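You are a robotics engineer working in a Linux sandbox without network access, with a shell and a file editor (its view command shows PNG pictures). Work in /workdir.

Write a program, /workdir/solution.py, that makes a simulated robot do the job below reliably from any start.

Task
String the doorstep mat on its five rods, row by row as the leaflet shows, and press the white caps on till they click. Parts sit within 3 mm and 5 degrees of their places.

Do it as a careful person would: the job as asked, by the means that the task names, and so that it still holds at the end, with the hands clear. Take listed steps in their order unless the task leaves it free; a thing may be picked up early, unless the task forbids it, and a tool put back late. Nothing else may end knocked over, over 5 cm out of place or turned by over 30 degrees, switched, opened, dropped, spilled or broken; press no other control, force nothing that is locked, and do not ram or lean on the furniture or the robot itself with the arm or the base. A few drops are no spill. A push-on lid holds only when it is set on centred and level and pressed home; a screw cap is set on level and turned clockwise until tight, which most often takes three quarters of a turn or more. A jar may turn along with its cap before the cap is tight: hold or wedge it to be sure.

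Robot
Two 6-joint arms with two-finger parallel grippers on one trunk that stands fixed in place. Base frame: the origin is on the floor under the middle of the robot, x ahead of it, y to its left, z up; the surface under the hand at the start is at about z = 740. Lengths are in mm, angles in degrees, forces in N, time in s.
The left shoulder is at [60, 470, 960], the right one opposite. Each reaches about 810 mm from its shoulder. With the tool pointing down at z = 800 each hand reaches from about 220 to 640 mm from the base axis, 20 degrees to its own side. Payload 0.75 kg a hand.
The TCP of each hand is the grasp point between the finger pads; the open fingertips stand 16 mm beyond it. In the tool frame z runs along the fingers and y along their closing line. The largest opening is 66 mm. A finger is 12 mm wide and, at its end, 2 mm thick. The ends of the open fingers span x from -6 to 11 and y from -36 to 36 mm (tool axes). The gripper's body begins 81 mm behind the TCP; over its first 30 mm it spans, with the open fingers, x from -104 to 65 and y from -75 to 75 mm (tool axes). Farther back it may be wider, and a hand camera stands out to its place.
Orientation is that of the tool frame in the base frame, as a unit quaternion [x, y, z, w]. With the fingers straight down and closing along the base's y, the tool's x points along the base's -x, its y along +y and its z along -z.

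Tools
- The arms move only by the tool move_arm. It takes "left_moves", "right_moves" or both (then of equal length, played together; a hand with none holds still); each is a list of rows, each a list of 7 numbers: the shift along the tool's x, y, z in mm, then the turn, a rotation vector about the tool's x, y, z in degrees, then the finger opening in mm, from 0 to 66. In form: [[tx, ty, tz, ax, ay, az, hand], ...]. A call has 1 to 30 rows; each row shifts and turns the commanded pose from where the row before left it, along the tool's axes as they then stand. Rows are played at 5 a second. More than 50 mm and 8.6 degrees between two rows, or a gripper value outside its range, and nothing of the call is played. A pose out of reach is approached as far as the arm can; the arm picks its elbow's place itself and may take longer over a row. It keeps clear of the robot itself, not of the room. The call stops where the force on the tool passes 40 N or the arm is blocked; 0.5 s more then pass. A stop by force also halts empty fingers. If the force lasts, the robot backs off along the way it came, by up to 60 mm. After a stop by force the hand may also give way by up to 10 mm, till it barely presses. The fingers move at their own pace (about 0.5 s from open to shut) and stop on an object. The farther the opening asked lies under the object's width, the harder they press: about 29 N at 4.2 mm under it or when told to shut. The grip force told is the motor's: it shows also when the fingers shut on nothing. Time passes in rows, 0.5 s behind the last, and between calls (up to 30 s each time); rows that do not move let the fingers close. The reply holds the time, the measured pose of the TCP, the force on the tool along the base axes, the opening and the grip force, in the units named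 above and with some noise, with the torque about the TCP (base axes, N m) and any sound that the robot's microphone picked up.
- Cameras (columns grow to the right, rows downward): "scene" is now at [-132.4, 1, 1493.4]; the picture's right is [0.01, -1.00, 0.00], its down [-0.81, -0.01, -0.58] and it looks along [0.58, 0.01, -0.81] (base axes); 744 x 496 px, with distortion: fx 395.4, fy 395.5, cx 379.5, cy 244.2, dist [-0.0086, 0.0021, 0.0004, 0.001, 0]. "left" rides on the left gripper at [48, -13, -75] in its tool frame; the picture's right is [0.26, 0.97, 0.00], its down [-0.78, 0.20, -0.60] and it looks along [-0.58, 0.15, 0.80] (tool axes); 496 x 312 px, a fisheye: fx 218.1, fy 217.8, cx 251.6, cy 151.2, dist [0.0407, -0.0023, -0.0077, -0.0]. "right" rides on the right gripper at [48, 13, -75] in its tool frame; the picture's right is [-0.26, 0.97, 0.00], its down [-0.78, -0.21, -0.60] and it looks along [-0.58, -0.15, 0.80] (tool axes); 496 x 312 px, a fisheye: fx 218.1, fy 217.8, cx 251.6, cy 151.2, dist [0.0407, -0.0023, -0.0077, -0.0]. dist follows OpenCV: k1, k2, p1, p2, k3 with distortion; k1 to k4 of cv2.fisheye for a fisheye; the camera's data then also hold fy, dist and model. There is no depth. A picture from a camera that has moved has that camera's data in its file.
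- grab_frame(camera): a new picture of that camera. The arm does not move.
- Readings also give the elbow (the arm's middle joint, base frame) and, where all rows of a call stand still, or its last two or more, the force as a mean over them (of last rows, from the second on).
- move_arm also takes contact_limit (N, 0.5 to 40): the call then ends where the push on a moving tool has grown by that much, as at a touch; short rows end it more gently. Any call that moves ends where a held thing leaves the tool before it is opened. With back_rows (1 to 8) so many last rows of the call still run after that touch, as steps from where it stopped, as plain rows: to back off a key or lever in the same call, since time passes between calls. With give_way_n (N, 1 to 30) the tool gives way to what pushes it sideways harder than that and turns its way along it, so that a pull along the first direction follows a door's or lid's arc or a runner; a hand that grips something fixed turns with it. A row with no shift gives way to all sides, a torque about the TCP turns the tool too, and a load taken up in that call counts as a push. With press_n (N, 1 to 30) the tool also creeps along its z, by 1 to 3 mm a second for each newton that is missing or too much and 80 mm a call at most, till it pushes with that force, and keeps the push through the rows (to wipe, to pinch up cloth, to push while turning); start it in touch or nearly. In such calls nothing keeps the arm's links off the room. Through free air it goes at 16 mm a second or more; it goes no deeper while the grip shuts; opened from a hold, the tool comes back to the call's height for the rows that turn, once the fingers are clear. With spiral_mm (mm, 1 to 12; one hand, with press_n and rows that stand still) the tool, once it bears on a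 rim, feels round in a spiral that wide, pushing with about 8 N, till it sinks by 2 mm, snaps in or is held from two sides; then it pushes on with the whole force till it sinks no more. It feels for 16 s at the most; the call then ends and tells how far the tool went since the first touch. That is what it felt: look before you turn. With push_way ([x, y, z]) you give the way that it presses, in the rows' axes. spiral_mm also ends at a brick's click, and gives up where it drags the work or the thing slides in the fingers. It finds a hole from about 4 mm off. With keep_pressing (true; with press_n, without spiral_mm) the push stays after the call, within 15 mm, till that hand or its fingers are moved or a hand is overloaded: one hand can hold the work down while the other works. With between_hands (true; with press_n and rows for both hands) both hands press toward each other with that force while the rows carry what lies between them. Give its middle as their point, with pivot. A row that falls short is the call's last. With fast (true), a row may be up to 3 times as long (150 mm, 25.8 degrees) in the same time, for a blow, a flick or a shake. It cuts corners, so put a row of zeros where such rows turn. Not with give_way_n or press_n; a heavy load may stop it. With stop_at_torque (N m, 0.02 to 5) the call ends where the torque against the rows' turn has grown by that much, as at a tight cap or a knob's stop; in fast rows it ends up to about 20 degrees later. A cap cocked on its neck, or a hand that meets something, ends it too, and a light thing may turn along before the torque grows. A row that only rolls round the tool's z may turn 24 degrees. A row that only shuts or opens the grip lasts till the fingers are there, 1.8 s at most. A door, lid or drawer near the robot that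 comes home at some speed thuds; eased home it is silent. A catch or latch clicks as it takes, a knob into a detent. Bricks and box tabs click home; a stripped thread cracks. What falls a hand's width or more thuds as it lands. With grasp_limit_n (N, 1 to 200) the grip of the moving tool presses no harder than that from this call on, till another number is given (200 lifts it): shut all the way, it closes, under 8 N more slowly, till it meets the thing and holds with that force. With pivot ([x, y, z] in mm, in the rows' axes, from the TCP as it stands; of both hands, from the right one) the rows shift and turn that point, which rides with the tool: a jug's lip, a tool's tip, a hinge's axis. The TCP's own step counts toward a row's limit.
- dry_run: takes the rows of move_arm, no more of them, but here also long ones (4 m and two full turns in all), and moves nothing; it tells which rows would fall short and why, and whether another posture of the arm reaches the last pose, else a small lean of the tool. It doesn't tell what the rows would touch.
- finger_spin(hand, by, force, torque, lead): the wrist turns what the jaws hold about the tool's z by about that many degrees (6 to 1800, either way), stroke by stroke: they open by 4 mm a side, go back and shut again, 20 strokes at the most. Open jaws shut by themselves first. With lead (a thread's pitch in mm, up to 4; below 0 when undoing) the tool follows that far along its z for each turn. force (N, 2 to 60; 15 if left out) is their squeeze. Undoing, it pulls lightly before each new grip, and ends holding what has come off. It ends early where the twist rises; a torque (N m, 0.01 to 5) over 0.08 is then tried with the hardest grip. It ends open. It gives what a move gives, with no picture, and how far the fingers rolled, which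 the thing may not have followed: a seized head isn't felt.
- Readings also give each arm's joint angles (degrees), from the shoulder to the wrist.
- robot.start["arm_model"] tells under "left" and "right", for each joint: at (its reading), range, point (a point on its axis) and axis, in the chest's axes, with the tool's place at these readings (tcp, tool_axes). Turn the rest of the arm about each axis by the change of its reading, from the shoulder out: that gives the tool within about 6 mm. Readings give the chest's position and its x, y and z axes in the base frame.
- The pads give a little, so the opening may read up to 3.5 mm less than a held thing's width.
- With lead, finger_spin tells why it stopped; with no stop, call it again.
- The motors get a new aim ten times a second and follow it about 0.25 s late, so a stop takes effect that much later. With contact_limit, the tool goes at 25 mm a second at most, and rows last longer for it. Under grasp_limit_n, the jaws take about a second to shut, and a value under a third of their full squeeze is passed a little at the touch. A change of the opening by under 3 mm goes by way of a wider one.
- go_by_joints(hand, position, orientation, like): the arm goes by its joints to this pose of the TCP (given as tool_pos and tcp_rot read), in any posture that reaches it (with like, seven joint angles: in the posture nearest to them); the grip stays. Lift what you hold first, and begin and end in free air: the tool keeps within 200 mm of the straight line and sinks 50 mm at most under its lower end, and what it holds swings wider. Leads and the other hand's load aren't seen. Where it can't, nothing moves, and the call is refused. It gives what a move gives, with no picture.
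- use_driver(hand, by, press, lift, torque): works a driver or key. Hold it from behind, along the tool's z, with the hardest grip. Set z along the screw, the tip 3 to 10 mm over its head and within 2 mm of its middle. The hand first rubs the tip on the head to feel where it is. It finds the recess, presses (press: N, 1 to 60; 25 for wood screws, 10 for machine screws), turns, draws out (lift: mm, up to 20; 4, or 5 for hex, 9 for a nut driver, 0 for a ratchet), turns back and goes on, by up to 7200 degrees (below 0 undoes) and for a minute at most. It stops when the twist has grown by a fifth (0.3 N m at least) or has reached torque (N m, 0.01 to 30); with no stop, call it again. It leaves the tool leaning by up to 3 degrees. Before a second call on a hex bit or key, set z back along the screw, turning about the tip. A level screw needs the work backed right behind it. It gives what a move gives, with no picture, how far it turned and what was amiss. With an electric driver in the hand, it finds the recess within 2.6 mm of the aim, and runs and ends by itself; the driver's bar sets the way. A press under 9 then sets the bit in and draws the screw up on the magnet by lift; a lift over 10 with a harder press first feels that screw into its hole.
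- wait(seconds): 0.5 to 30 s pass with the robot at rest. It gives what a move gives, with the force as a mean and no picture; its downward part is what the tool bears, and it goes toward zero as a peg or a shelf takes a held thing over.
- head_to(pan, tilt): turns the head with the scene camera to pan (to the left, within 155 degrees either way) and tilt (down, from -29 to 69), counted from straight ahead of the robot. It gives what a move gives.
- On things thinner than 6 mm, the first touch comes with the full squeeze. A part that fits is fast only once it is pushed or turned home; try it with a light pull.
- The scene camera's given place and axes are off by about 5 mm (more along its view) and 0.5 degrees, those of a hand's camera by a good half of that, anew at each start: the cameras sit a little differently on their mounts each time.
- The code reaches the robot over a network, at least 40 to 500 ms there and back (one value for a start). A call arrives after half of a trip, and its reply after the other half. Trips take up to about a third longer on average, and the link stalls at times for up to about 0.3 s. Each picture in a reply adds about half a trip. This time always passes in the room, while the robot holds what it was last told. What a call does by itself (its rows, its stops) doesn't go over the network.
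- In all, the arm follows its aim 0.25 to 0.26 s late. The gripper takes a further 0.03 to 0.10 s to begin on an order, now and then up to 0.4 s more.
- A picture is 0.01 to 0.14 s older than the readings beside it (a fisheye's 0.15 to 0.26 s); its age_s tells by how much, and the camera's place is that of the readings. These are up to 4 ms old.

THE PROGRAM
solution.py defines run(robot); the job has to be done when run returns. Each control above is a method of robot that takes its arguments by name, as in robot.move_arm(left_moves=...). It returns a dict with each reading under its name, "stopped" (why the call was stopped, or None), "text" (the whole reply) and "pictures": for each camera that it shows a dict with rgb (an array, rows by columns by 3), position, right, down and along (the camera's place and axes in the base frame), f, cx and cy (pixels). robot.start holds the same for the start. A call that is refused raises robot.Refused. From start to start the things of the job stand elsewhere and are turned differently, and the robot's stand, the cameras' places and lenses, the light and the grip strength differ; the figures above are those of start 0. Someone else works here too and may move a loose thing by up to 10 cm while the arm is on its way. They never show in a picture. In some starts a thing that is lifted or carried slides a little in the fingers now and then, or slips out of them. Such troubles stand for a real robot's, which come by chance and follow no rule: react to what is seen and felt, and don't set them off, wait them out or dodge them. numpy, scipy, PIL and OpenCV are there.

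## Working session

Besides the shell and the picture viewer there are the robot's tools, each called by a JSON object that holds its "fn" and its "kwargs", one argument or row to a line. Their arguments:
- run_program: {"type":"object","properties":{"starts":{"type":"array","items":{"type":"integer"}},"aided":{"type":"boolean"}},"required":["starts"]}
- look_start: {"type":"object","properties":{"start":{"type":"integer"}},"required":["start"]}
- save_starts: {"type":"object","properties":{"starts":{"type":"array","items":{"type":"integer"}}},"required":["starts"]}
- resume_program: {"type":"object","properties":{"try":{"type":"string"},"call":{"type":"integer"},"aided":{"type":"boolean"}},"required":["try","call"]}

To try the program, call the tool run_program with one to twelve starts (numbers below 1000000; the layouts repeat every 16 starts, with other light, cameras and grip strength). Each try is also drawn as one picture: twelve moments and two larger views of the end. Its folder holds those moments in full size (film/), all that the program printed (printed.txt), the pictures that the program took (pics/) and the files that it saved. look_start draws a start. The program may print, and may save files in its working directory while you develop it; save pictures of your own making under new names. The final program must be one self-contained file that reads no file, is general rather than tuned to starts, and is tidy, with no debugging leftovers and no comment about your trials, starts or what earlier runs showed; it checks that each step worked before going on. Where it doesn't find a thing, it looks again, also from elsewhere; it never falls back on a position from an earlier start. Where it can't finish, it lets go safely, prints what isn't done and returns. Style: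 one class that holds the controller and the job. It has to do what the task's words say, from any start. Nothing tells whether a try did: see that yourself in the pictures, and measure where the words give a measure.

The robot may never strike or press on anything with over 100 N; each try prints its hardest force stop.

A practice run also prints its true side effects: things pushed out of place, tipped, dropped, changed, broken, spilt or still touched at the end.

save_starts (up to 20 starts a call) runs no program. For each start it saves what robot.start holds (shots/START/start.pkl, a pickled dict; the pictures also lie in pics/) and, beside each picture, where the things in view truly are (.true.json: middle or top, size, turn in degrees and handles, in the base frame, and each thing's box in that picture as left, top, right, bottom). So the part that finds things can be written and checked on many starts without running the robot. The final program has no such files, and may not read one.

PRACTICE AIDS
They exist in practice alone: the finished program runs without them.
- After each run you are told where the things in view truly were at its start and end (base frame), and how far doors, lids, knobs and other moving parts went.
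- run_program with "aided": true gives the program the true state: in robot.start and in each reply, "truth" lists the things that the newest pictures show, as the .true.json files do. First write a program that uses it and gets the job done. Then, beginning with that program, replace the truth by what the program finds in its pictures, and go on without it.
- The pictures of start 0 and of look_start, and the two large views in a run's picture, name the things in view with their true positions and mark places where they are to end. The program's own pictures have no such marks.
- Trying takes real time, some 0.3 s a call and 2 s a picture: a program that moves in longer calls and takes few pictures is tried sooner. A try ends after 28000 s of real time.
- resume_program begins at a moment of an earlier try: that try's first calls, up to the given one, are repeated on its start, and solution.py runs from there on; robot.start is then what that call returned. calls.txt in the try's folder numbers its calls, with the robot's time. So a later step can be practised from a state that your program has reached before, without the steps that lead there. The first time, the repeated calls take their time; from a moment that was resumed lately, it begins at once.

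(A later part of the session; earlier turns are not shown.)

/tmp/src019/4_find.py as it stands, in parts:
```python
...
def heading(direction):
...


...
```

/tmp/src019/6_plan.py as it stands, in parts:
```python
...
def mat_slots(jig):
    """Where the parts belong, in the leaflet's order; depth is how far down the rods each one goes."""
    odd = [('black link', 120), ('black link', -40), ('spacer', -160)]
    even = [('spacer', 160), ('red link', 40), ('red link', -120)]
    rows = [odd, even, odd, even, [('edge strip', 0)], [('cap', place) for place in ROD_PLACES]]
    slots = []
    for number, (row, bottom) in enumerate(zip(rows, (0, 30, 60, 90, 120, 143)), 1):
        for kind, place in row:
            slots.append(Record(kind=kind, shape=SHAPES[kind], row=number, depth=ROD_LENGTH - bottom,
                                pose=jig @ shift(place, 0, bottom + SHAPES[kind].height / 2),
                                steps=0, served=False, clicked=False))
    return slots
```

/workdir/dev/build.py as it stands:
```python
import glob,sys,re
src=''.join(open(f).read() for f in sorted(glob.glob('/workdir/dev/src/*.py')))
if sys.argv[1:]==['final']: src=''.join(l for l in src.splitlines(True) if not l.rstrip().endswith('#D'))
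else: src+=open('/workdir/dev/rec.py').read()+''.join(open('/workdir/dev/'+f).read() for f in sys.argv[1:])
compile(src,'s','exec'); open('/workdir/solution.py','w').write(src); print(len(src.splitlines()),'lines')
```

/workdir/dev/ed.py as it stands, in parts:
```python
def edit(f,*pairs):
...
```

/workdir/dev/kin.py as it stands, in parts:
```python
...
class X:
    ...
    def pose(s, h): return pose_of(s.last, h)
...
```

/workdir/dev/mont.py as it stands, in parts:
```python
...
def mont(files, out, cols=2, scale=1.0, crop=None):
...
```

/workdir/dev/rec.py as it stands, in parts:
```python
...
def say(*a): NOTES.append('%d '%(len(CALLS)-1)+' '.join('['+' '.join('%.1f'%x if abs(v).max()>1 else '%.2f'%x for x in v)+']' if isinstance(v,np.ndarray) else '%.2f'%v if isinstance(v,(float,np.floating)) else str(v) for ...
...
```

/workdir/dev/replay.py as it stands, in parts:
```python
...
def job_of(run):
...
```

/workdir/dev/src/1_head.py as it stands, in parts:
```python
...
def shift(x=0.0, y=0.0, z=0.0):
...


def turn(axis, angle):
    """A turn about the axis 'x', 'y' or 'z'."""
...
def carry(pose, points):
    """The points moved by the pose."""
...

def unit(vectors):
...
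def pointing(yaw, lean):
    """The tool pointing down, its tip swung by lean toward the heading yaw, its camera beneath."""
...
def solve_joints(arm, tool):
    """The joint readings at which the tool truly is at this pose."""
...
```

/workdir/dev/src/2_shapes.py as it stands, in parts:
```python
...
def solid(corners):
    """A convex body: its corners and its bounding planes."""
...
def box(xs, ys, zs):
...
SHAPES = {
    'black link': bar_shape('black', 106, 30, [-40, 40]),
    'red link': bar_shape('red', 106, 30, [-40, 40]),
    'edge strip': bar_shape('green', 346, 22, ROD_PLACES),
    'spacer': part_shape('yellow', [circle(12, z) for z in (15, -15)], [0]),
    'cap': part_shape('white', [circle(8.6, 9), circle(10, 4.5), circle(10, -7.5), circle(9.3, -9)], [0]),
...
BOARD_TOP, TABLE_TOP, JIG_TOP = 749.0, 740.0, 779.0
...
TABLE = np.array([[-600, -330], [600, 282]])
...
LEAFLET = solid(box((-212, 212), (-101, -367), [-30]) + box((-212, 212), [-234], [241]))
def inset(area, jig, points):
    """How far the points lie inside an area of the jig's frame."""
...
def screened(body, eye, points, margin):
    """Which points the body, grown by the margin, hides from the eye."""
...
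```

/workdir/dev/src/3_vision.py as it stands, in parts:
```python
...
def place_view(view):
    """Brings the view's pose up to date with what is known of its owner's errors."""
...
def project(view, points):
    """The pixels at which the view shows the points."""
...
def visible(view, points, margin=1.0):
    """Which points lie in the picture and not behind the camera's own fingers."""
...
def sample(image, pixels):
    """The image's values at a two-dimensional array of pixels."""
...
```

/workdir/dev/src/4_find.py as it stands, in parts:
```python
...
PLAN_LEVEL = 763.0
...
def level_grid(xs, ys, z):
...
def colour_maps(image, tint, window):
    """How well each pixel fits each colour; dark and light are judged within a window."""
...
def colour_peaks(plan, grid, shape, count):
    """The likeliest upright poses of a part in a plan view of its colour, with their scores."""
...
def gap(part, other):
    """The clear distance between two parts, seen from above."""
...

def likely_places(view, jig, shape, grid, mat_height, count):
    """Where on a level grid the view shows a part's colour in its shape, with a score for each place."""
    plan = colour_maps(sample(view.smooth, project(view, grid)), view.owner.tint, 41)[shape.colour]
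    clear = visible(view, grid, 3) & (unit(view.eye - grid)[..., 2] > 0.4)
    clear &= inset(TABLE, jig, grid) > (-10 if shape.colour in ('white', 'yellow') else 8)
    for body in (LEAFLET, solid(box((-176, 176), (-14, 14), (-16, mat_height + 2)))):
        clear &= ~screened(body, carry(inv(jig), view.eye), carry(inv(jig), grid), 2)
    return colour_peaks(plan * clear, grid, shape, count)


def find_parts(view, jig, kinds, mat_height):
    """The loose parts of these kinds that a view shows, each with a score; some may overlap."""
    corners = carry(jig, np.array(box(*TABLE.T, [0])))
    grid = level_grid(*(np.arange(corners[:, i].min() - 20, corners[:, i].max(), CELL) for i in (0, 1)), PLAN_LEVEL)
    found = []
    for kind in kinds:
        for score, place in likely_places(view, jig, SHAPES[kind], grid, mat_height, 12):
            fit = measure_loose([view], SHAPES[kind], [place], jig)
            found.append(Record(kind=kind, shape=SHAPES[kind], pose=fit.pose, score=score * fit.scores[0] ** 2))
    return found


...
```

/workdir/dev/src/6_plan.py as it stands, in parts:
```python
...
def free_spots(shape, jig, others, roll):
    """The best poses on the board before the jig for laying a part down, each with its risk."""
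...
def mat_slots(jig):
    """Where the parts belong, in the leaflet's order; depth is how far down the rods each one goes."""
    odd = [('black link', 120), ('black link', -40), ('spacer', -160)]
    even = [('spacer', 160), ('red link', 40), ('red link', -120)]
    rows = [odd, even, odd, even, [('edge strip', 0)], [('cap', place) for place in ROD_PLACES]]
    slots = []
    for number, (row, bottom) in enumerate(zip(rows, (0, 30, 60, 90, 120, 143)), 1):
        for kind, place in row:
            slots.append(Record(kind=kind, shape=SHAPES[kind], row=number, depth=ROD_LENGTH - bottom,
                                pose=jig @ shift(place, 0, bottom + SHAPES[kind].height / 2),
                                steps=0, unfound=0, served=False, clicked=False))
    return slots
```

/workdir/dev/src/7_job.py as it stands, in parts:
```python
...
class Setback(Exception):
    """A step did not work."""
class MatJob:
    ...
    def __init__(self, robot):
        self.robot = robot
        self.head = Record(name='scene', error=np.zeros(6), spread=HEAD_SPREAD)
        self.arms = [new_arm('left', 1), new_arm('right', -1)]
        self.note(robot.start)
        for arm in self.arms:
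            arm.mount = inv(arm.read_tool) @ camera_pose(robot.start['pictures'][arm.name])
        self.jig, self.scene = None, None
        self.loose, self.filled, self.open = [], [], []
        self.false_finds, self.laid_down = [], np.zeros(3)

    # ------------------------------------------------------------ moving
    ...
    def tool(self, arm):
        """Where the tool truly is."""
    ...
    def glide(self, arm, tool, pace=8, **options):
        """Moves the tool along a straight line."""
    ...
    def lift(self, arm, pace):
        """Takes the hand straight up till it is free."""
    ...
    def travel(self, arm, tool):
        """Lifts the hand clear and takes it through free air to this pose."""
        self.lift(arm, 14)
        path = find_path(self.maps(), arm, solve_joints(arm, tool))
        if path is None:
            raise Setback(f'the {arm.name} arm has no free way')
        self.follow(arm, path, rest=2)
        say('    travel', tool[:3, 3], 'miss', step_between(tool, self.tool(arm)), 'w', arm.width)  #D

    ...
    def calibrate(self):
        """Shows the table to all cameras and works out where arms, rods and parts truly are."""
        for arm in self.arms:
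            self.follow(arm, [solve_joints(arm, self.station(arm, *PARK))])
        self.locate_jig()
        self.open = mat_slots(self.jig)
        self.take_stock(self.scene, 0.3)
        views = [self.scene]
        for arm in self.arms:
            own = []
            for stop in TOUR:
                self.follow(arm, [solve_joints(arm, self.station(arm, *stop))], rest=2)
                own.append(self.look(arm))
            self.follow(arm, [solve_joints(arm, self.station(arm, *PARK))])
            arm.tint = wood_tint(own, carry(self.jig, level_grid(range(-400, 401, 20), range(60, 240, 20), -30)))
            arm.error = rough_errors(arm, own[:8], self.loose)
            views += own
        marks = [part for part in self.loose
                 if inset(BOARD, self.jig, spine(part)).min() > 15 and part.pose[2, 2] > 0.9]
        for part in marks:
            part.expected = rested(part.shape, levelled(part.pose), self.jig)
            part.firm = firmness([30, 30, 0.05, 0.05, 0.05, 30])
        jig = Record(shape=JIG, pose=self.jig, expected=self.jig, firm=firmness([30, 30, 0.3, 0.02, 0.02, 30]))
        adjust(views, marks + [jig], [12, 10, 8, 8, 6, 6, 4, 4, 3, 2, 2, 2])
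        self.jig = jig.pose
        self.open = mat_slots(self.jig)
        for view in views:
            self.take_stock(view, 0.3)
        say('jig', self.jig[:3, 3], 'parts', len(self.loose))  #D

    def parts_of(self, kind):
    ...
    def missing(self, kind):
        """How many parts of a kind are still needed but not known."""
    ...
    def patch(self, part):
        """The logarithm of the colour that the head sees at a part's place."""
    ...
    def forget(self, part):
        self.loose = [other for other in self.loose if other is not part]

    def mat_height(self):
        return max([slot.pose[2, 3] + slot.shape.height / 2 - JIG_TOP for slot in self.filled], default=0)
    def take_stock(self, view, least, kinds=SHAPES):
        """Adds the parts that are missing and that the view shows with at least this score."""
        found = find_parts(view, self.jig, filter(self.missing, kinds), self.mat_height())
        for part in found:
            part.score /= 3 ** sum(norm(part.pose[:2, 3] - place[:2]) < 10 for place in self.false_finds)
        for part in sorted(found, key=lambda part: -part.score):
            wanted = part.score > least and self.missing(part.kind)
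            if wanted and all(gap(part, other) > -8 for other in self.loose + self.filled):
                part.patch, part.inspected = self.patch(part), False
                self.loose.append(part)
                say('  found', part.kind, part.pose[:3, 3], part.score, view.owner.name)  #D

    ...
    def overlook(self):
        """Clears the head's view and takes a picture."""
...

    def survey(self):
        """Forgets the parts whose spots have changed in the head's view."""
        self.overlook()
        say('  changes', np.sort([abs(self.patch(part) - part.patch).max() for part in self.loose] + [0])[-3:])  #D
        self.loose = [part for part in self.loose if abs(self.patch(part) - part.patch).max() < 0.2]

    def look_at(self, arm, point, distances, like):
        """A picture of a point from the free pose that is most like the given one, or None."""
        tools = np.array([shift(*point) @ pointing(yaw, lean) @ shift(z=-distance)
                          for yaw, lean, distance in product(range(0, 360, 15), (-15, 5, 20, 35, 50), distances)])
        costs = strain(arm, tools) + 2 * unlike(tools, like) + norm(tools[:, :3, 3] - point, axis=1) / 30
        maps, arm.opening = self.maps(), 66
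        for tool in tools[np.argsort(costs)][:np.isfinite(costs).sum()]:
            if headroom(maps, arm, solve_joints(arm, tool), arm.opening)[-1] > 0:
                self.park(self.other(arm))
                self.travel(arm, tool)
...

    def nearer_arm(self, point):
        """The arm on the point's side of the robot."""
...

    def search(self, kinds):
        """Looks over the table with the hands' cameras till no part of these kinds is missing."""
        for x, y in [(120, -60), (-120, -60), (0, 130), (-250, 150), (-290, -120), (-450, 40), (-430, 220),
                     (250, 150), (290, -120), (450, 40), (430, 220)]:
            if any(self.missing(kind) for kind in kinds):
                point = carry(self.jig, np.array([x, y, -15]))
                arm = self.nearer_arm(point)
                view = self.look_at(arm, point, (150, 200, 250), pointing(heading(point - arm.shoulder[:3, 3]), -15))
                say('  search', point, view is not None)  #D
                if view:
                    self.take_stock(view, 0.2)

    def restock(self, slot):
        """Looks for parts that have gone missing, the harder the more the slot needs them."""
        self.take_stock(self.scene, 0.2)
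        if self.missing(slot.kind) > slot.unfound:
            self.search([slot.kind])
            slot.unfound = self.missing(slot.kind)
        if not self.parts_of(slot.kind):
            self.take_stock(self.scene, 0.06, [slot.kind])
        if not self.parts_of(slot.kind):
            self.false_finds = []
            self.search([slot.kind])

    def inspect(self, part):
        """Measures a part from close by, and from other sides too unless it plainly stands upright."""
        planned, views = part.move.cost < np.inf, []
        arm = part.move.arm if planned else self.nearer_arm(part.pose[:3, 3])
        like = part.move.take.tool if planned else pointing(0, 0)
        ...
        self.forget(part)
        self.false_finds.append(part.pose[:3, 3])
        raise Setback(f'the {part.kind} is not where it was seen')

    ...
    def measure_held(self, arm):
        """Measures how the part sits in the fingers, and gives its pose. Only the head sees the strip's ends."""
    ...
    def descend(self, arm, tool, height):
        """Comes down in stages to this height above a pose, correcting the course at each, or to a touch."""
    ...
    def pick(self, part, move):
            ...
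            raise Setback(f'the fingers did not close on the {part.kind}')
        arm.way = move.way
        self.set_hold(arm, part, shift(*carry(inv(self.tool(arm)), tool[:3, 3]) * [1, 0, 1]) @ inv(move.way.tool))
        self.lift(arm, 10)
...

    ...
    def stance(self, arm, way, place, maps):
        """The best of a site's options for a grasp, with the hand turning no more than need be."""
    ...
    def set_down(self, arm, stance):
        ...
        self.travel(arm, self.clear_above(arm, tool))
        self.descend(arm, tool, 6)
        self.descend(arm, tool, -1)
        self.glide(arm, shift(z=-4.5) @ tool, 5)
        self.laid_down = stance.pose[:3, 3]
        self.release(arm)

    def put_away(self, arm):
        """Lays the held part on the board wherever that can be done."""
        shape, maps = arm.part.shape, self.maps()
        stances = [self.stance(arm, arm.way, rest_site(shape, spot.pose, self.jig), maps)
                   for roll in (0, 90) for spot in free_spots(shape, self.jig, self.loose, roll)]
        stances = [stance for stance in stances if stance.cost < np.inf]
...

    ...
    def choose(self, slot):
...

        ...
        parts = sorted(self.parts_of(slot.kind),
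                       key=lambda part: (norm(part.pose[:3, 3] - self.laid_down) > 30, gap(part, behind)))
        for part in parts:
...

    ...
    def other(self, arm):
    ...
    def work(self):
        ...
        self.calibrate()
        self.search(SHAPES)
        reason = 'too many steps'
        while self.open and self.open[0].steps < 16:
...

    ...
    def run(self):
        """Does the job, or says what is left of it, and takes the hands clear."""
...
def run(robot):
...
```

```bash
cd /workdir/dev; cp -r src /tmp/src020; export OMP_NUM_THREADS=1; cat > /tmp/e3.py <<'EOF'
from ed import edit
edit('4_find.py',
('def likely_places(','def find_parts('),
'''def in_sight(view, jig, points, mat_height):
    """Which points the view shows steeply enough, and behind neither the leaflet nor the mat."""
    clear = visible(view, points, 3) & (unit(view.eye - points)[..., 2] > 0.4)
    for body in (LEAFLET, solid(box((-176, 176), (-14, 14), (-16, mat_height + 2)))):
        clear &= ~screened(body, carry(inv(jig), view.eye), carry(inv(jig), points), 2)
    return clear


def table_spots(jig):
    """Points all over the table, wherever a loose part can lie."""
    spots = level_grid(range(-540, 541, 60), range(-240, 241, 60), PLAN_LEVEL - JIG_TOP).reshape(-1, 3)
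    beside, before, between = abs(spots[:, 0]) > 212, spots[:, 1] > 0, spots[:, 1] == -60
    return carry(jig, spots[beside | before | between])


def likely_places(view, jig, shape, grid, mat_height, count):
    """Where on a level grid the view shows a part's colour in its shape, with a score for each place."""
    plan = colour_maps(sample(view.smooth, project(view, grid)), view.owner.tint, 41)[shape.colour]
    on_table = inset(TABLE, jig, grid) > (-10 if shape.colour in ('white', 'yellow') else 8)
    return colour_peaks(plan * (on_table & in_sight(view, jig, grid, mat_height)), grid, shape, count)


''')
edit('6_plan.py','steps=0, unfound=0, served','steps=0, served')
edit('7_job.py',
'''        self.false_finds, self.laid_down = [], np.zeros(3)
''','''        self.false_finds, self.laid_at = [], []
        self.lost_at, self.unfound = None, 0
''',
'''        self.jig = jig.pose
''','''        self.jig, self.lost_at = jig.pose, jig.pose[:3, 3]
''',
'''        self.loose = [other for other in self.loose if other is not part]
''','''        self.loose = [other for other in self.loose if other is not part]
        self.lost_at = part.pose[:3, 3]
''',
'''sum(norm(part.pose[:2, 3] - place[:2]) < 10 for place in self.false_finds)''','''sum(norm((part.pose - other.pose)[:2, 3]) < 10 for other in self.false_finds)''',
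('    def survey(self):','    def look_at('),
'''    def changed(self, part):
        return abs(self.patch(part) - part.patch).max() > 0.2

    def survey(self):
        """Forgets the parts and the false finds whose spots have changed in the head's view."""
        self.overlook()
        say('  changes', np.sort([abs(self.patch(part) - part.patch).max() for part in self.loose] + [0])[-3:])  #D
        for part in filter(self.changed, self.loose):
            self.forget(part)
        self.false_finds = [part for part in self.false_finds if not self.changed(part)]

''',
('    def search(self, kinds):','    def inspect('),
'''    def search(self, kinds):
        """Looks over the table with the hands' cameras, from where a part was lost, till none is missing."""
        unseen = table_spots(self.jig)
        unseen = unseen[np.argsort(norm(unseen - self.lost_at, axis=1))]
        while len(unseen) and any(map(self.missing, kinds)):
            point, unseen = unseen[0], unseen[1:]
            arm = self.nearer_arm(point)
            view = self.look_at(arm, point, (200, 250), pointing(heading(point - arm.shoulder[:3, 3]), -15))
            say('  search', point, view is not None, len(unseen))  #D
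            if view:
                self.take_stock(view, 0.2)
                around = unseen[:, None, None] + level_grid((-30, 0, 30), (-30, 0, 30), 0)
                shown = in_sight(view, self.jig, around, self.mat_height()).mean((1, 2)) > 0.7
                unseen = unseen[~shown | (norm(unseen - view.eye, axis=1) > 400)]

    def restock(self, slot):
        """Looks for parts that have gone missing, the harder the more the slot needs them."""
        self.take_stock(self.scene, 0.2)
        if sum(map(self.missing, SHAPES)) > self.unfound:
            self.search(SHAPES)
        if not self.parts_of(slot.kind):
            self.take_stock(self.scene, 0.06, [slot.kind])
        if not self.parts_of(slot.kind):
            self.false_finds = []
            self.search([slot.kind])
        self.unfound = sum(map(self.missing, SHAPES))

''',
'''        self.false_finds.append(part.pose[:3, 3])
''','''        self.false_finds.append(part)
''',
'''        arm.way = move.way
''','''        arm.way, self.laid_at = move.way, []
''',
'''        self.descend(arm, tool, 6)
''','''        self.laid_at.append(Record(shape=arm.part.shape, pose=stance.pose))
        self.lost_at = stance.pose[:3, 3]
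        self.descend(arm, tool, 6)
''',
'''        self.glide(arm, shift(z=-4.5) @ tool, 5)
        self.laid_down = stance.pose[:3, 3]
''','''        if self.tool(arm)[2, 3] > tool[2, 3] + 12:
            raise Setback(f'something lies under the {arm.part.kind}')
        self.glide(arm, shift(z=-4.5) @ tool, 5)
''',
'''        shape, maps = arm.part.shape, self.maps()
''','''        self.lift(arm, 14)
        self.measure_held(arm)
        shape, maps = arm.part.shape, self.maps()
''',
'''free_spots(shape, self.jig, self.loose, roll)]''','''free_spots(shape, self.jig, self.loose + self.laid_at, roll)]''',
'''                       key=lambda part: (norm(part.pose[:3, 3] - self.laid_down) > 30, gap(part, behind)))''',
'''                       key=lambda part: (all(gap(part, spot) > 0 for spot in self.laid_at), gap(part, behind)))''',
'''        self.search(SHAPES)
        reason =''','''        reason =''')
EOF
PYTHONPATH=. python /tmp/e3.py; sed -n '/def set_down/,/def press(/p' src/7_job.py
cat > r3.py <<'EOF'
from replay import *
import time
j=job_of('020_start1668'); v0=j.view(187); j.scene=j.view(178); ims=[]
for jig,lost in (((606,33),(450,-80)),((556,-17),(350,420)),((556,183),(400,-200)),((506,-17),(560,50))):
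    j.jig=shift(*jig,779)@turn('z',90); j.loose=[]; j.lost_at=np.array([*lost,764]); V=[]
    def travel(a,t): a.joints=solve_joints(a,t); a.width=66
    def look(a):
        v=Record(**vars(v0)); v.owner=a; v.joints=a.joints; place_view(v); V.append(v); return v
    j.travel,j.look,j.park,j.take_stock=travel,look,lambda a:0,lambda *a:0
    t=time.time(); j.search(SHAPES); print(jig,len(V),'%.0f s'%(time.time()-t),''.join(v.owner.name[0] for v in V))
    g=carry(j.jig,level_grid(range(600,-601,-5),range(-330,283,5),-16))
    c=np.max([cv2.blur((in_sight(v,j.jig,g,0)&(norm(g-v.eye,axis=-1)<430)).astype(np.float32),(13,13)) for v in V],axis=0)
    c3=np.max([cv2.blur((in_sight(v,j.jig,g,0)&(norm(g-v.eye,axis=-1)<430)).astype(np.float32),(13,13)) for v in V[:1]],axis=0)
    ims.append(np.uint8(np.dstack([c**3,c**3,c3])*255))
mont(ims,'/tmp/a.png',2,2)
EOF
python r3.py
```

```text
    def set_down(self, arm, stance):
        """Lays the held part on the board."""
        tool = shift(z=max(0, (stance.pose - stance.tool @ arm.hold)[2, 3])) @ stance.tool
        self.travel(arm, self.clear_above(arm, tool))
        self.laid_at.append(Record(shape=arm.part.shape, pose=stance.pose))
        self.lost_at = stance.pose[:3, 3]
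        self.descend(arm, tool, 6)
        self.descend(arm, tool, -1)
        if self.tool(arm)[2, 3] > tool[2, 3] + 12:
            raise Setback(f'something lies under the {arm.part.kind}')
        self.glide(arm, shift(z=-4.5) @ tool, 5)
        self.release(arm)

    def put_away(self, arm):
        """Lays the held part on the board wherever that can be done."""
        self.lift(arm, 14)
        self.measure_held(arm)
        shape, maps = arm.part.shape, self.maps()
        stances = [self.stance(arm, arm.way, rest_site(shape, spot.pose, self.jig), maps)
                   for roll in (0, 90) for spot in free_spots(shape, self.jig, self.loose + self.laid_at, roll)]
        stances = [stance for stance in stances if stance.cost < np.inf]
        if not stances:
            raise Setback(f'there is no room to lay the {arm.part.kind} down')
        self.set_down(arm, min(stances, key=lambda stance: stance.cost - 8 * abs(stance.pose[2, 2])))

    def press(self, arm, tool, is_cap):
(606, 33) 24 1 s rrrllrrlrlrllrrrlllllrll
(556, -17) 21 1 s lllllllllrlrrrrrrrrrr
(556, 183) 22 1 s rrrrrllrlrlrllllllllll
(506, -17) 25 1 s lllrlllrllrrlrrlrlllrrlrr
```

View /tmp/a.png

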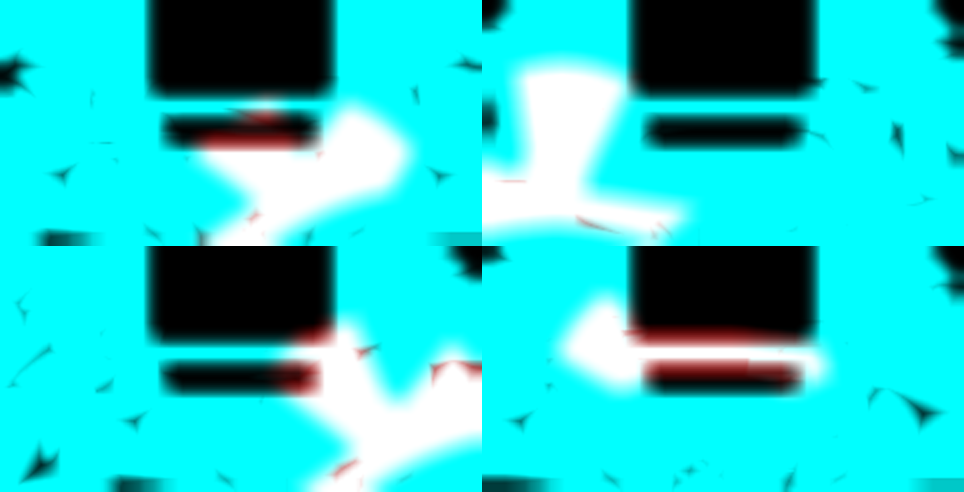

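```bash
cd /workdir/dev; cat > exp7.py <<'EOF'
def MAIN(job):
    rng=np.random.default_rng(int(abs(job.arms[0].joints).sum()*1000)); stock,restock=job.take_stock,job.restock; hidden=[]
    def stock2(view,least,kinds=SHAPES):
        if view is job.scene and job.filled and job.jig[0,3]<590 and rng.random()<0.7: return
        stock(view,least,kinds)
    def restock2(slot):
        if job.laid_at and job.parts_of(slot.kind) and slot.kind not in hidden and job.jig[0,3]<590 and job.jig[1,3]<0:
            hidden.append(slot.kind); say('INJECT hide',slot.kind); return
        restock(slot)
    job.take_stock,job.restock=stock2,restock2
    job.run()
EOF
python build.py exp7.py; python unused.py | grep -v nodoc
```

```text
1716 lines
unused def __init__
unused local tool self
unused local station self
unused local presence self
unused local set_hold self
undefined set()
```

{"fn": "run_program", "kwargs": {
  "starts": [1668,200,217,234,251,268,285,302,319],
  "aided": true
}}

```text
start 1668: the program ran to its end; ended at 1711 s after 1033 calls; force stops 0; side effects: none; picture: runs/022_start1668/film.png
truly, at the start (base frame, mm): black mat link middle [352.0, 414.0, 764.0], turned -88.0 degrees; black mat link middle [444.0, 511.0, 762.0], turned 38.0 degrees; round spacer middle [525.0, 225.0, 764.0], turned -21.0 degrees; red mat link middle [435.0, -231.0, 764.0], turned -99.0 degrees; red mat link middle [527.0, -157.0, 764.0], turned 93.0 degrees; round spacer middle [548.0, 532.0, 755.0], turned -109.0 degrees; black mat link middle [736.0, 323.0, 764.0], turned -70.0 degrees; black mat link middle [612.0, 348.0, 764.0], turned -100.0 degrees; round spacer middle [363.0, 303.0, 764.0], turned -175.0 degrees; red mat link middle [666.0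, -262.0, 764.0], turned 13.0 degrees; red mat link middle [363.0, -313.0, 764.0], turned 82.0 degrees; round spacer middle [484.0, 315.0, 764.0], turned 132.0 degrees; long edge strip middle [403.0, 75.0, 760.0], turned -109.0 degrees; rod cap middle [512.0, -512.0, 749.0], turned -173.0 degrees; rod cap middle [507.0, -384.0, 758.0], turned -145.0 degrees; rod cap middle [548.0, -344.0, 758.0], turned -63.0 degrees
truly, at the end (base frame, mm): black mat link middle [606.0, 152.0, 854.0], turned 90.0 degrees; black mat link middle [606.0, -7.0, 854.0], turned 90.0 degrees; round spacer middle [606.0, -127.0, 794.0], turned -131.0 degrees; red mat link middle [607.0, 72.0, 884.0], turned -90.0 degrees; red mat link middle [607.0, 73.0, 824.0], turned 90.0 degrees; round spacer middle [606.0, 193.0, 884.0], turned -43.0 degrees; black mat link middle [606.0, -7.0, 794.0], turned 90.0 degrees; black mat link middle [607.0, 153.0, 794.0], turned -90.0 degrees; round spacer middle [606.0, -127.0, 854.0], turned 39.0 degrees; red mat link middle [607.0, -87.0, 824.0], turned 90.0 degrees; red mat link middle [607.0, -87.0, 884.0], turned -90.0 degrees; round spacer middle [607.0, 193.0, 824.0], turned -39.0 degrees; long edge strip middle [607.0, 33.0, 910.0], turned 90.0 degrees; rod cap middle [606.0, -47.0, 931.0], turned -95.0 degrees; rod cap middle [606.0, 33.0, 931.0], turned 18.0 degrees; rod cap middle [606.0, 193.0, 931.0], turned 88.0 degrees
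filled 18 setbacks 1 cpu 252

start 200: the program ran to its end; ended at 1906 s after 1005 calls; force stops 0; side effects: none; picture: runs/022_start200/film.png
truly, at the start (base frame, mm): black mat link middle [389.0, 444.0, 764.0], turned -31.0 degrees; black mat link middle [329.0, 217.0, 764.0], turned 59.0 degrees; round spacer middle [348.0, 65.0, 764.0], turned -89.0 degrees; red mat link middle [601.0, -500.0, 761.0], turned -30.0 degrees; red mat link middle [458.0, -127.0, 764.0], turned -58.0 degrees; round spacer middle [486.0, 174.0, 764.0], turned -105.0 degrees; black mat link middle [645.0, 310.0, 764.0], turned 74.0 degrees; black mat link middle [396.0, 89.0, 764.0], turned -95.0 degrees; round spacer middle [416.0, 368.0, 764.0], turned 17.0 degrees; red mat link middle [506.0, -302.0, 764.0], turned -90.0 degrees; red mat link middle [630.0, -372.0, 764.0], turned -178.0 degrees; round spacer middle [321.0, 314.0, 764.0], turned -104.0 degrees; long edge strip middle [344.0, -196.0, 760.0], turned 101.0 degrees; rod cap middle [394.0, -452.0, 758.0], turned 48.0 degrees; rod cap middle [416.0, -407.0, 758.0], turned -90.0 degrees; rod cap middle [438.0, -463.0, 758.0], turned -77.0 degrees
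truly, at the end (base frame, mm): black mat link middle [557.0, -56.0, 854.0], turned -90.0 degrees; black mat link middle [556.0, 103.0, 854.0], turned -90.0 degrees; round spacer middle [556.0, -177.0, 794.0], turned -109.0 degrees; red mat link middle [556.0, -137.0, 884.0], turned 90.0 degrees; red mat link middle [557.0, -137.0, 824.0], turned -90.0 degrees; round spacer middle [556.0, 143.0, 824.0], turned -67.0 degrees; black mat link middle [556.0, 104.0, 794.0], turned -90.0 degrees; black mat link middle [556.0, -57.0, 794.0], turned -90.0 degrees; round spacer middle [556.0, -176.0, 854.0], turned 45.0 degrees; red mat link middle [557.0, 24.0, 824.0], turned -90.0 degrees; red mat link middle [556.0, 23.0, 884.0], turned -90.0 degrees; round spacer middle [556.0, 143.0, 884.0], turned -117.0 degrees; long edge strip middle [556.0, -16.0, 910.0], turned 90.0 degrees; rod cap middle [556.0, -177.0, 931.0], turned 50.0 degrees; rod cap middle [556.0, 63.0, 931.0], turned -62.0 degrees; rod cap middle [556.0, -97.0, 931.0], turned 83.0 degrees
filled 18 setbacks 3 cpu 169

start 217: the program ran to its end; ended at 1882 s after 1019 calls; force stops 0; side effects: none; picture: runs/022_start217/film.png
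truly, at the start (base frame, mm): black mat link middle [441.0, 73.0, 764.0], turned -89.0 degrees; black mat link middle [485.0, 140.0, 764.0], turned 86.0 degrees; round spacer middle [570.0, 479.0, 764.0], turned -39.0 degrees; red mat link middle [571.0, -409.0, 764.0], turned -97.0 degrees; red mat link middle [547.0, -286.0, 764.0], turned -19.0 degrees; round spacer middle [310.0, 475.0, 764.0], turned -75.0 degrees; black mat link middle [630.0, 390.0, 764.0], turned 104.0 degrees; black mat link middle [401.0, 241.0, 764.0], turned -159.0 degrees; round spacer middle [642.0, 482.0, 764.0], turned -63.0 degrees; red mat link middle [645.0, -318.0, 764.0], turned 75.0 degrees; red mat link middle [462.0, -440.0, 762.0], turned 156.0 degrees; round spacer middle [635.0, 276.0, 764.0], turned -149.0 degrees; long edge strip middle [372.0, -1.0, 760.0], turned 87.0 degrees; rod cap middle [358.0, -287.0, 758.0], turned 136.0 degrees; rod cap middle [395.0, -341.0, 758.0], turned -30.0 degrees; rod cap middle [476.0, -357.0, 758.0], turned -90.0 degrees
truly, at the end (base frame, mm): black mat link middle [557.0, -7.0, 794.0], turned -90.0 degrees; black mat link middle [556.0, 153.0, 794.0], turned 90.0 degrees; round spacer middle [557.0, 193.0, 824.0], turned -25.0 degrees; red mat link middle [556.0, 73.0, 884.0], turned -90.0 degrees; red mat link middle [557.0, 73.0, 824.0], turned -90.0 degrees; round spacer middle [556.0, 193.0, 884.0], turned 128.0 degrees; black mat link middle [557.0, -7.0, 854.0], turned 90.0 degrees; black mat link middle [557.0, 153.0, 854.0], turned 90.0 degrees; round spacer middle [556.0, -126.0, 854.0], turned -61.0 degrees; red mat link middle [557.0, -87.0, 824.0], turned 90.0 degrees; red mat link middle [557.0, -86.0, 884.0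], turned -90.0 degrees; round spacer middle [557.0, -127.0, 794.0], turned -172.0 degrees; long edge strip middle [556.0, 33.0, 910.0], turned 90.0 degrees; rod cap middle [556.0, 33.0, 931.0], turned 8.0 degrees; rod cap middle [556.0, -47.0, 931.0], turned 103.0 degrees; rod cap middle [556.0, 113.0, 931.0], turned 111.0 degrees
filled 18 setbacks 1 cpu 171

start 234: the program ran to its end; ended at 2008 s after 1099 calls; force stops 0; side effects: none; picture: runs/022_start234/film.png
truly, at the start (base frame, mm): black mat link middle [464.0, -21.0, 764.0], turned -53.0 degrees; black mat link middle [674.0, 371.0, 764.0], turned -29.0 degrees; round spacer middle [452.0, 278.0, 764.0], turned 115.0 degrees; red mat link middle [344.0, -360.0, 764.0], turned -107.0 degrees; red mat link middle [524.0, -481.0, 764.0], turned 151.0 degrees; round spacer middle [444.0, 91.0, 764.0], turned -33.0 degrees; black mat link middle [488.0, 114.0, 764.0], turned -90.0 degrees; black mat link middle [518.0, 481.0, 752.0], turned -5.0 degrees; round spacer middle [469.0, 338.0, 764.0], turned 167.0 degrees; red mat link middle [452.0, -181.0, 764.0], turned -116.0 degrees; red mat link middle [649.0, -486.0, 764.0], turned 52.0 degrees; round spacer middle [348.0, 352.0, 764.0], turned -95.0 degrees; long edge strip middle [331.0, 32.0, 760.0], turned 82.0 degrees; rod cap middle [285.0, -341.0, 753.0], turned -12.0 degrees; rod cap middle [425.0, -347.0, 758.0], turned -48.0 degrees; rod cap middle [450.0, -283.0, 758.0], turned 73.0 degrees
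truly, at the end (base frame, mm): black mat link middle [556.0, 103.0, 794.0], turned -90.0 degrees; black mat link middle [556.0, 103.0, 854.0], turned -90.0 degrees; round spacer middle [556.0, 142.0, 824.0], turned -173.0 degrees; red mat link middle [557.0, -137.0, 824.0], turned 90.0 degrees; red mat link middle [556.0, 23.0, 884.0], turned -90.0 degrees; round spacer middle [556.0, -178.0, 794.0], turned -33.0 degrees; black mat link middle [557.0, -57.0, 794.0], turned 90.0 degrees; black mat link middle [556.0, -57.0, 854.0], turned 90.0 degrees; round spacer middle [556.0, 143.0, 884.0], turned 37.0 degrees; red mat link middle [556.0, 23.0, 824.0], turned -90.0 degrees; red mat link middle [556.0, -138.0, 884.0], turned 90.0 degrees; round spacer middle [556.0, -177.0, 854.0], turned 27.0 degrees; long edge strip middle [556.0, -16.0, 910.0], turned 90.0 degrees; rod cap middle [556.0, -177.0, 931.0], turned -147.0 degrees; rod cap middle [556.0, -97.0, 931.0], turned 38.0 degrees; rod cap middle [556.0, -17.0, 931.0], turned 160.0 degrees
filled 18 setbacks 4 cpu 242

start 251: the program ran to its end; ended at 1622 s after 1132 calls; force stops 1, the hardest at 40 N; side effects: none; picture: runs/022_start251/film.png
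truly, at the start (base frame, mm): black mat link middle [395.0, 429.0, 764.0], turned 161.0 degrees; black mat link middle [322.0, -16.0, 764.0], turned 62.0 degrees; round spacer middle [323.0, 280.0, 764.0], turned -42.0 degrees; red mat link middle [345.0, -241.0, 764.0], turned -119.0 degrees; red mat link middle [453.0, -235.0, 764.0], turned 74.0 degrees; round spacer middle [392.0, 272.0, 764.0], turned 78.0 degrees; black mat link middle [628.0, 445.0, 764.0], turned -157.0 degrees; black mat link middle [494.0, 312.0, 764.0], turned -15.0 degrees; round spacer middle [356.0, 190.0, 764.0], turned -18.0 degrees; red mat link middle [506.0, -302.0, 764.0], turned -90.0 degrees; red mat link middle [671.0, -310.0, 764.0], turned 3.0 degrees; round spacer middle [646.0, 335.0, 764.0], turned -106.0 degrees; long edge strip middle [443.0, 62.0, 760.0], turned -91.0 degrees; rod cap middle [285.0, -483.0, 750.0], turned 120.0 degrees; rod cap middle [363.0, -370.0, 758.0], turned -50.0 degrees; rod cap middle [453.0, -471.0, 758.0], turned 141.0 degrees
truly, at the end (base frame, mm): black mat link middle [556.0, -56.0, 854.0], turned -90.0 degrees; black mat link middle [557.0, -56.0, 794.0], turned 90.0 degrees; round spacer middle [556.0, 144.0, 884.0], turned 157.0 degrees; red mat link middle [556.0, -136.0, 884.0], turned 90.0 degrees; red mat link middle [557.0, 24.0, 824.0], turned 90.0 degrees; round spacer middle [557.0, -177.0, 794.0], turned 149.0 degrees; black mat link middle [557.0, 104.0, 854.0], turned 90.0 degrees; black mat link middle [557.0, 104.0, 794.0], turned -90.0 degrees; round spacer middle [556.0, 144.0, 824.0], turned 13.0 degrees; red mat link middle [556.0, 24.0, 884.0], turned 90.0 degrees; red mat link middle [556.0, -137.0,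 824.0], turned 90.0 degrees; round spacer middle [557.0, -176.0, 854.0], turned -9.0 degrees; long edge strip middle [556.0, -17.0, 910.0], turned -90.0 degrees; rod cap middle [556.0, -176.0, 931.0], turned 92.0 degrees; rod cap middle [556.0, -16.0, 931.0], turned 59.0 degrees; rod cap middle [556.0, -96.0, 931.0], turned 132.0 degrees
filled 18 setbacks 4 cpu 172

start 268: the program ran to its end; ended at 1425 s after 897 calls; force stops 0; side effects: none; picture: runs/022_start268/film.png
truly, at the start (base frame, mm): black mat link middle [389.0, 465.0, 764.0], turned 177.0 degrees; black mat link middle [539.0, 394.0, 764.0], turned -13.0 degrees; round spacer middle [429.0, 235.0, 764.0], turned -18.0 degrees; red mat link middle [328.0, -206.0, 764.0], turned 65.0 degrees; red mat link middle [648.0, -421.0, 764.0], turned 168.0 degrees; round spacer middle [442.0, 126.0, 764.0], turned -9.0 degrees; black mat link middle [557.0, 503.0, 763.0], turned 69.0 degrees; black mat link middle [673.0, 354.0, 764.0], turned -62.0 degrees; round spacer middle [353.0, 389.0, 764.0], turned 54.0 degrees; red mat link middle [665.0, -320.0, 764.0], turned 170.0 degrees; red mat link middle [478.0, -80.0, 764.0], turned 89.0 degrees; round spacer middle [367.0, 338.0, 764.0], turned 91.0 degrees; long edge strip middle [346.0, 82.0, 760.0], turned 94.0 degrees; rod cap middle [316.0, -302.0, 758.0], turned 169.0 degrees; rod cap middle [393.0, -233.0, 758.0], turned -71.0 degrees; rod cap middle [455.0, -353.0, 758.0], turned 110.0 degrees
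truly, at the end (base frame, mm): black mat link middle [556.0, -7.0, 854.0], turned -90.0 degrees; black mat link middle [556.0, -7.0, 794.0], turned 90.0 degrees; round spacer middle [556.0, 193.0, 824.0], turned -19.0 degrees; red mat link middle [555.0, 73.0, 884.0], turned 90.0 degrees; red mat link middle [556.0, -87.0, 884.0], turned -90.0 degrees; round spacer middle [556.0, -128.0, 794.0], turned -9.0 degrees; black mat link middle [556.0, 153.0, 854.0], turned -90.0 degrees; black mat link middle [556.0, 153.0, 794.0], turned -90.0 degrees; round spacer middle [556.0, 193.0, 884.0], turned 56.0 degrees; red mat link middle [556.0, -87.0, 824.0], turned -90.0 degrees; red mat link middle [555.0, 73.0, 824.0], turned 90.0 degrees; round spacer middle [556.0, -128.0, 854.0], turned -143.0 degrees; long edge strip middle [556.0, 32.0, 910.0], turned 90.0 degrees; rod cap middle [556.0, -127.0, 931.0], turned 64.0 degrees; rod cap middle [556.0, 33.0, 931.0], turned -19.0 degrees; rod cap middle [556.0, -47.0, 931.0], turned -176.0 degrees
filled 18 setbacks 1 cpu 163

start 285: the program ran to its end; ended at 1532 s after 995 calls; force stops 1, the hardest at 43 N; side effects: none; picture: runs/022_start285/film.png
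truly, at the start (base frame, mm): black mat link middle [449.0, 232.0, 764.0], turned 13.0 degrees; black mat link middle [443.0, 327.0, 764.0], turned 76.0 degrees; round spacer middle [344.0, 441.0, 764.0], turned -116.0 degrees; red mat link middle [616.0, -491.0, 763.0], turned 115.0 degrees; red mat link middle [483.0, -308.0, 764.0], turned 3.0 degrees; round spacer middle [506.0, 443.0, 764.0], turned 106.0 degrees; black mat link middle [626.0, 458.0, 763.0], turned -94.0 degrees; black mat link middle [687.0, 280.0, 764.0], turned 95.0 degrees; round spacer middle [304.0, 149.0, 764.0], turned 120.0 degrees; red mat link middle [338.0, -25.0, 764.0], turned -79.0 degrees; red mat link middle [608.0, -330.0, 764.0], turned 2.0 degrees; round spacer middle [462.0, 524.0, 755.0], turned 98.0 degrees; long edge strip middle [440.0, -38.0, 760.0], turned -94.0 degrees; rod cap middle [398.0, -367.0, 758.0], turned -27.0 degrees; rod cap middle [449.0, -454.0, 758.0], turned -72.0 degrees; rod cap middle [476.0, -407.0, 758.0], turned -90.0 degrees
truly, at the end (base frame, mm): black mat link middle [557.0, 103.0, 794.0], turned -90.0 degrees; black mat link middle [557.0, -57.0, 794.0], turned -90.0 degrees; round spacer middle [556.0, -176.0, 854.0], turned -20.0 degrees; red mat link middle [557.0, -137.0, 884.0], turned -90.0 degrees; red mat link middle [557.0, 23.0, 824.0], turned 90.0 degrees; round spacer middle [557.0, 143.0, 824.0], turned 83.0 degrees; black mat link middle [557.0, -56.0, 854.0], turned 90.0 degrees; black mat link middle [557.0, 104.0, 854.0], turned 90.0 degrees; round spacer middle [557.0, -176.0, 794.0], turned 119.0 degrees; red mat link middle [557.0, 23.0, 884.0], turned -90.0 degrees; red mat link middle [557.0, -136.0, 824.0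], turned 90.0 degrees; round spacer middle [557.0, 143.0, 884.0], turned -130.0 degrees; long edge strip middle [556.0, -17.0, 910.0], turned -90.0 degrees; rod cap middle [556.0, -97.0, 931.0], turned 59.0 degrees; rod cap middle [556.0, -177.0, 931.0], turned 138.0 degrees; rod cap middle [556.0, -17.0, 931.0], turned -7.0 degrees
filled 18 setbacks 3 cpu 179

start 302: the program ran to its end; ended at 1468 s after 900 calls; force stops 0; side effects: none; picture: runs/022_start302/film.png
truly, at the start (base frame, mm): black mat link middle [316.0, 282.0, 764.0], turned 105.0 degrees; black mat link middle [633.0, 230.0, 764.0], turned -166.0 degrees; round spacer middle [548.0, 419.0, 764.0], turned 56.0 degrees; red mat link middle [343.0, -289.0, 764.0], turned -90.0 degrees; red mat link middle [425.0, -331.0, 764.0], turned 88.0 degrees; round spacer middle [272.0, 110.0, 764.0], turned -76.0 degrees; black mat link middle [372.0, 434.0, 764.0], turned 120.0 degrees; black mat link middle [480.0, 289.0, 764.0], turned 11.0 degrees; round spacer middle [477.0, 445.0, 764.0], turned -161.0 degrees; red mat link middle [637.0, -361.0, 764.0], turned 149.0 degrees; red mat link middle [467.0, -275.0, 764.0], turned 87.0 degrees; round spacer middle [599.0, 352.0, 764.0], turned 145.0 degrees; long edge strip middle [329.0, -23.0, 760.0], turned 85.0 degrees; rod cap middle [302.0, -312.0, 758.0], turned 107.0 degrees; rod cap middle [387.0, -466.0, 758.0], turned -155.0 degrees; rod cap middle [457.0, -413.0, 758.0], turned -153.0 degrees
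truly, at the end (base frame, mm): black mat link middle [506.0, 103.0, 854.0], turned -90.0 degrees; black mat link middle [507.0, 104.0, 794.0], turned 90.0 degrees; round spacer middle [505.0, -177.0, 854.0], turned 118.0 degrees; red mat link middle [505.0, -137.0, 884.0], turned 90.0 degrees; red mat link middle [505.0, 23.0, 824.0], turned 90.0 degrees; round spacer middle [506.0, -177.0, 794.0], turned -70.0 degrees; black mat link middle [506.0, -57.0, 854.0], turned -90.0 degrees; black mat link middle [506.0, -57.0, 794.0], turned -90.0 degrees; round spacer middle [506.0, 143.0, 884.0], turned 115.0 degrees; red mat link middle [506.0, 23.0, 884.0], turned -90.0 degrees; red mat link middle [506.0, -137.0, 824.0], turned 90.0 degrees; round spacer middle [506.0, 143.0, 824.0], turned -74.0 degrees; long edge strip middle [506.0, -16.0, 910.0], turned 90.0 degrees; rod cap middle [506.0, 63.0, 931.0], turned 131.0 degrees; rod cap middle [506.0, -177.0, 931.0], turned -151.0 degrees; rod cap middle [506.0, 143.0, 931.0], turned -11.0 degrees
filled 18 setbacks 0 cpu 144

start 319: the program ran to its end; ended at 1920 s after 1149 calls; force stops 1, the hardest at 45 N; side effects: none; picture: runs/022_start319/film.png
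truly, at the start (base frame, mm): black mat link middle [366.0, 268.0, 764.0], turned -90.0 degrees; black mat link middle [369.0, 408.0, 764.0], turned -64.0 degrees; round spacer middle [316.0, 104.0, 764.0], turned 120.0 degrees; red mat link middle [345.0, -327.0, 764.0], turned -90.0 degrees; red mat link middle [498.0, -337.0, 764.0], turned -42.0 degrees; round spacer middle [414.0, 494.0, 755.0], turned -74.0 degrees; black mat link middle [520.0, 372.0, 764.0], turned -111.0 degrees; black mat link middle [617.0, 340.0, 764.0], turned -93.0 degrees; round spacer middle [464.0, 417.0, 764.0], turned -100.0 degrees; red mat link middle [354.0, -151.0, 764.0], turned -89.0 degrees; red mat link middle [472.0, -134.0, 764.0], turned -96.0 degrees; round spacer middle [687.0, 260.0, 764.0], turned 133.0 degrees; long edge strip middle [396.0, -17.0, 760.0], turned -90.0 degrees; rod cap middle [285.0, -404.0, 753.0], turned 64.0 degrees; rod cap middle [349.0, -463.0, 758.0], turned 148.0 degrees; rod cap middle [395.0, -355.0, 758.0], turned -127.0 degrees
truly, at the end (base frame, mm): black mat link middle [557.0, -57.0, 794.0], turned 90.0 degrees; black mat link middle [557.0, -58.0, 854.0], turned -90.0 degrees; round spacer middle [557.0, -177.0, 794.0], turned 119.0 degrees; red mat link middle [557.0, -138.0, 884.0], turned 90.0 degrees; red mat link middle [557.0, 23.0, 824.0], turned -90.0 degrees; round spacer middle [556.0, 143.0, 884.0], turned -9.0 degrees; black mat link middle [556.0, 103.0, 854.0], turned 90.0 degrees; black mat link middle [557.0, 104.0, 794.0], turned -90.0 degrees; round spacer middle [557.0, -176.0, 854.0], turned -88.0 degrees; red mat link middle [556.0, 24.0, 884.0], turned -90.0 degrees; red mat link middle [556.0,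 -137.0, 824.0], turned 90.0 degrees; round spacer middle [556.0, 143.0, 824.0], turned -159.0 degrees; long edge strip middle [556.0, -17.0, 910.0], turned -90.0 degrees; rod cap middle [556.0, -177.0, 931.0], turned -7.0 degrees; rod cap middle [556.0, -97.0, 931.0], turned 145.0 degrees; rod cap middle [556.0, 63.0, 931.0], turned -42.0 degrees
filled 18 setbacks 3 cpu 220
```

```bash
cd /workdir/dev; python build.py final; python summ.py '022*'; for d in ../runs/022*; do echo -n "$d searches: "; awk '$2=="search"{n++} $2=="PLAN"||$2=="SETBACK"{if(n)printf "%d ",n; n=0} $2=="INJECT"{printf "[hide %s@%s] ",$4,$1}' $d/log.txt; echo; done
```

```text
1659 lines
== 022_start1668 thuds []
   912 SETBACK the cap sits badly in the fingers
   b b> b s> s s2 r> r r b b> b s> s s r> r r e> e c> c c> c c0 c c c
== 022_start200 thuds []
   335 SETBACK something lies under the red link
   813 SETBACK something lies under the cap
   900 SETBACK the cap is not where it was seen
   b b3 s> s s r> r> r> r r b b> b s> s s r r e c> c> c c c c c
== 022_start217 thuds []
   590 STOP ['stopped in row 7 (right hand): the held thing left the tool; the commanded pose is now the measured one']
   590 SETBACK the red link slipped out of the fingers
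   b b s> s s r> r r b b s> s s r> r4 r e c> c c> c c c c
== 022_start234 thuds []
   150 SETBACK the black link is not where it was seen
   483 SETBACK something lies under the spacer
   856 SETBACK something lies under the cap
   979 SETBACK the cap sits badly in the fingers
   b b> b s s r r b b s> s> s s r> r2 r e c> c> c c c0 c c c
== 022_start251 thuds []
   204 SETBACK something lies under the spacer
   209 STOP ['stopped in row 4 (left hand): the force on the tool passed its limit at 40 N (the readings are from after the stop); the commanded pose is now the measured one
   209 SETBACK the left arm stopped: stopped in row 4 (left hand): the force on the tool passed its limit at 40 N (the readings are from after the stop); the commanded pose 
   349 SETBACK something lies under the red link
   1082 SETBACK the cap does not go on
   b b s> s> s s r> r> r r b b> b s s r r e c> c> c c c c c10 c
== 022_start268 thuds []
   119 SETBACK the black link is not where it was seen
   b b> b s s r r b b> b s> s s r r e c> c c> c c c c
== 022_start285 thuds []
   167 SETBACK something lies under the black link
   568 SETBACK something lies under the spacer
   573 STOP ['stopped in row 2 (left hand): the force on the tool passed its limit at 43 N (the readings are from after the stop); the commanded pose is now the measured one
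   573 SETBACK the left arm stopped: stopped in row 2 (left hand): the force on the tool passed its limit at 43 N (the readings are from after the stop); the commanded pose 
   b b> b> b> b s s4 r r b b> b s> s> s s r r e c> c> c c c c c
== 022_start302 thuds []
   b b s> s s r> r r b b s> s s r r e c> c> c c c c c
== 022_start319 thuds []
   162 SETBACK something lies under the black link
   167 STOP ['stopped in row 2 (left hand): the force on the tool passed its limit at 45 N (the readings are from after the stop); the commanded pose is now the measured one
   167 SETBACK the left arm stopped: stopped in row 2 (left hand): the force on the tool passed its limit at 45 N (the readings are from after the stop); the commanded pose 
   429 SETBACK something lies under the red link
   b b> b> b> b s> s s r> r> r> r r b b> b s> s s r r e c> c> c c4 c c c
../runs/022_start1668 searches: 
../runs/022_start200 searches: [hide spacer@213] [hide red@317] 1 1 1 [hide cap@793] 1 
../runs/022_start217 searches: 1 1 1 
../runs/022_start234 searches: [hide black@148] 12 [hide spacer@465] 23 [hide red@648] 17 [hide cap@835] 1 
../runs/022_start251 searches: [hide spacer@184] 1 [hide red@328] 2 [hide cap@760] 1 1 
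../runs/022_start268 searches: 1 1 
../runs/022_start285 searches: [hide black@146] 1 [hide spacer@550] [hide cap@793] 1 
../runs/022_start302 searches: [hide spacer@183] 1 [hide red@289] 1 1 [hide cap@687] 1 
../runs/022_start319 searches: 1 [hide black@143] 13 1 [hide spacer@304] [hide red@411] 1 1 1 [hide cap@896] 1 
```

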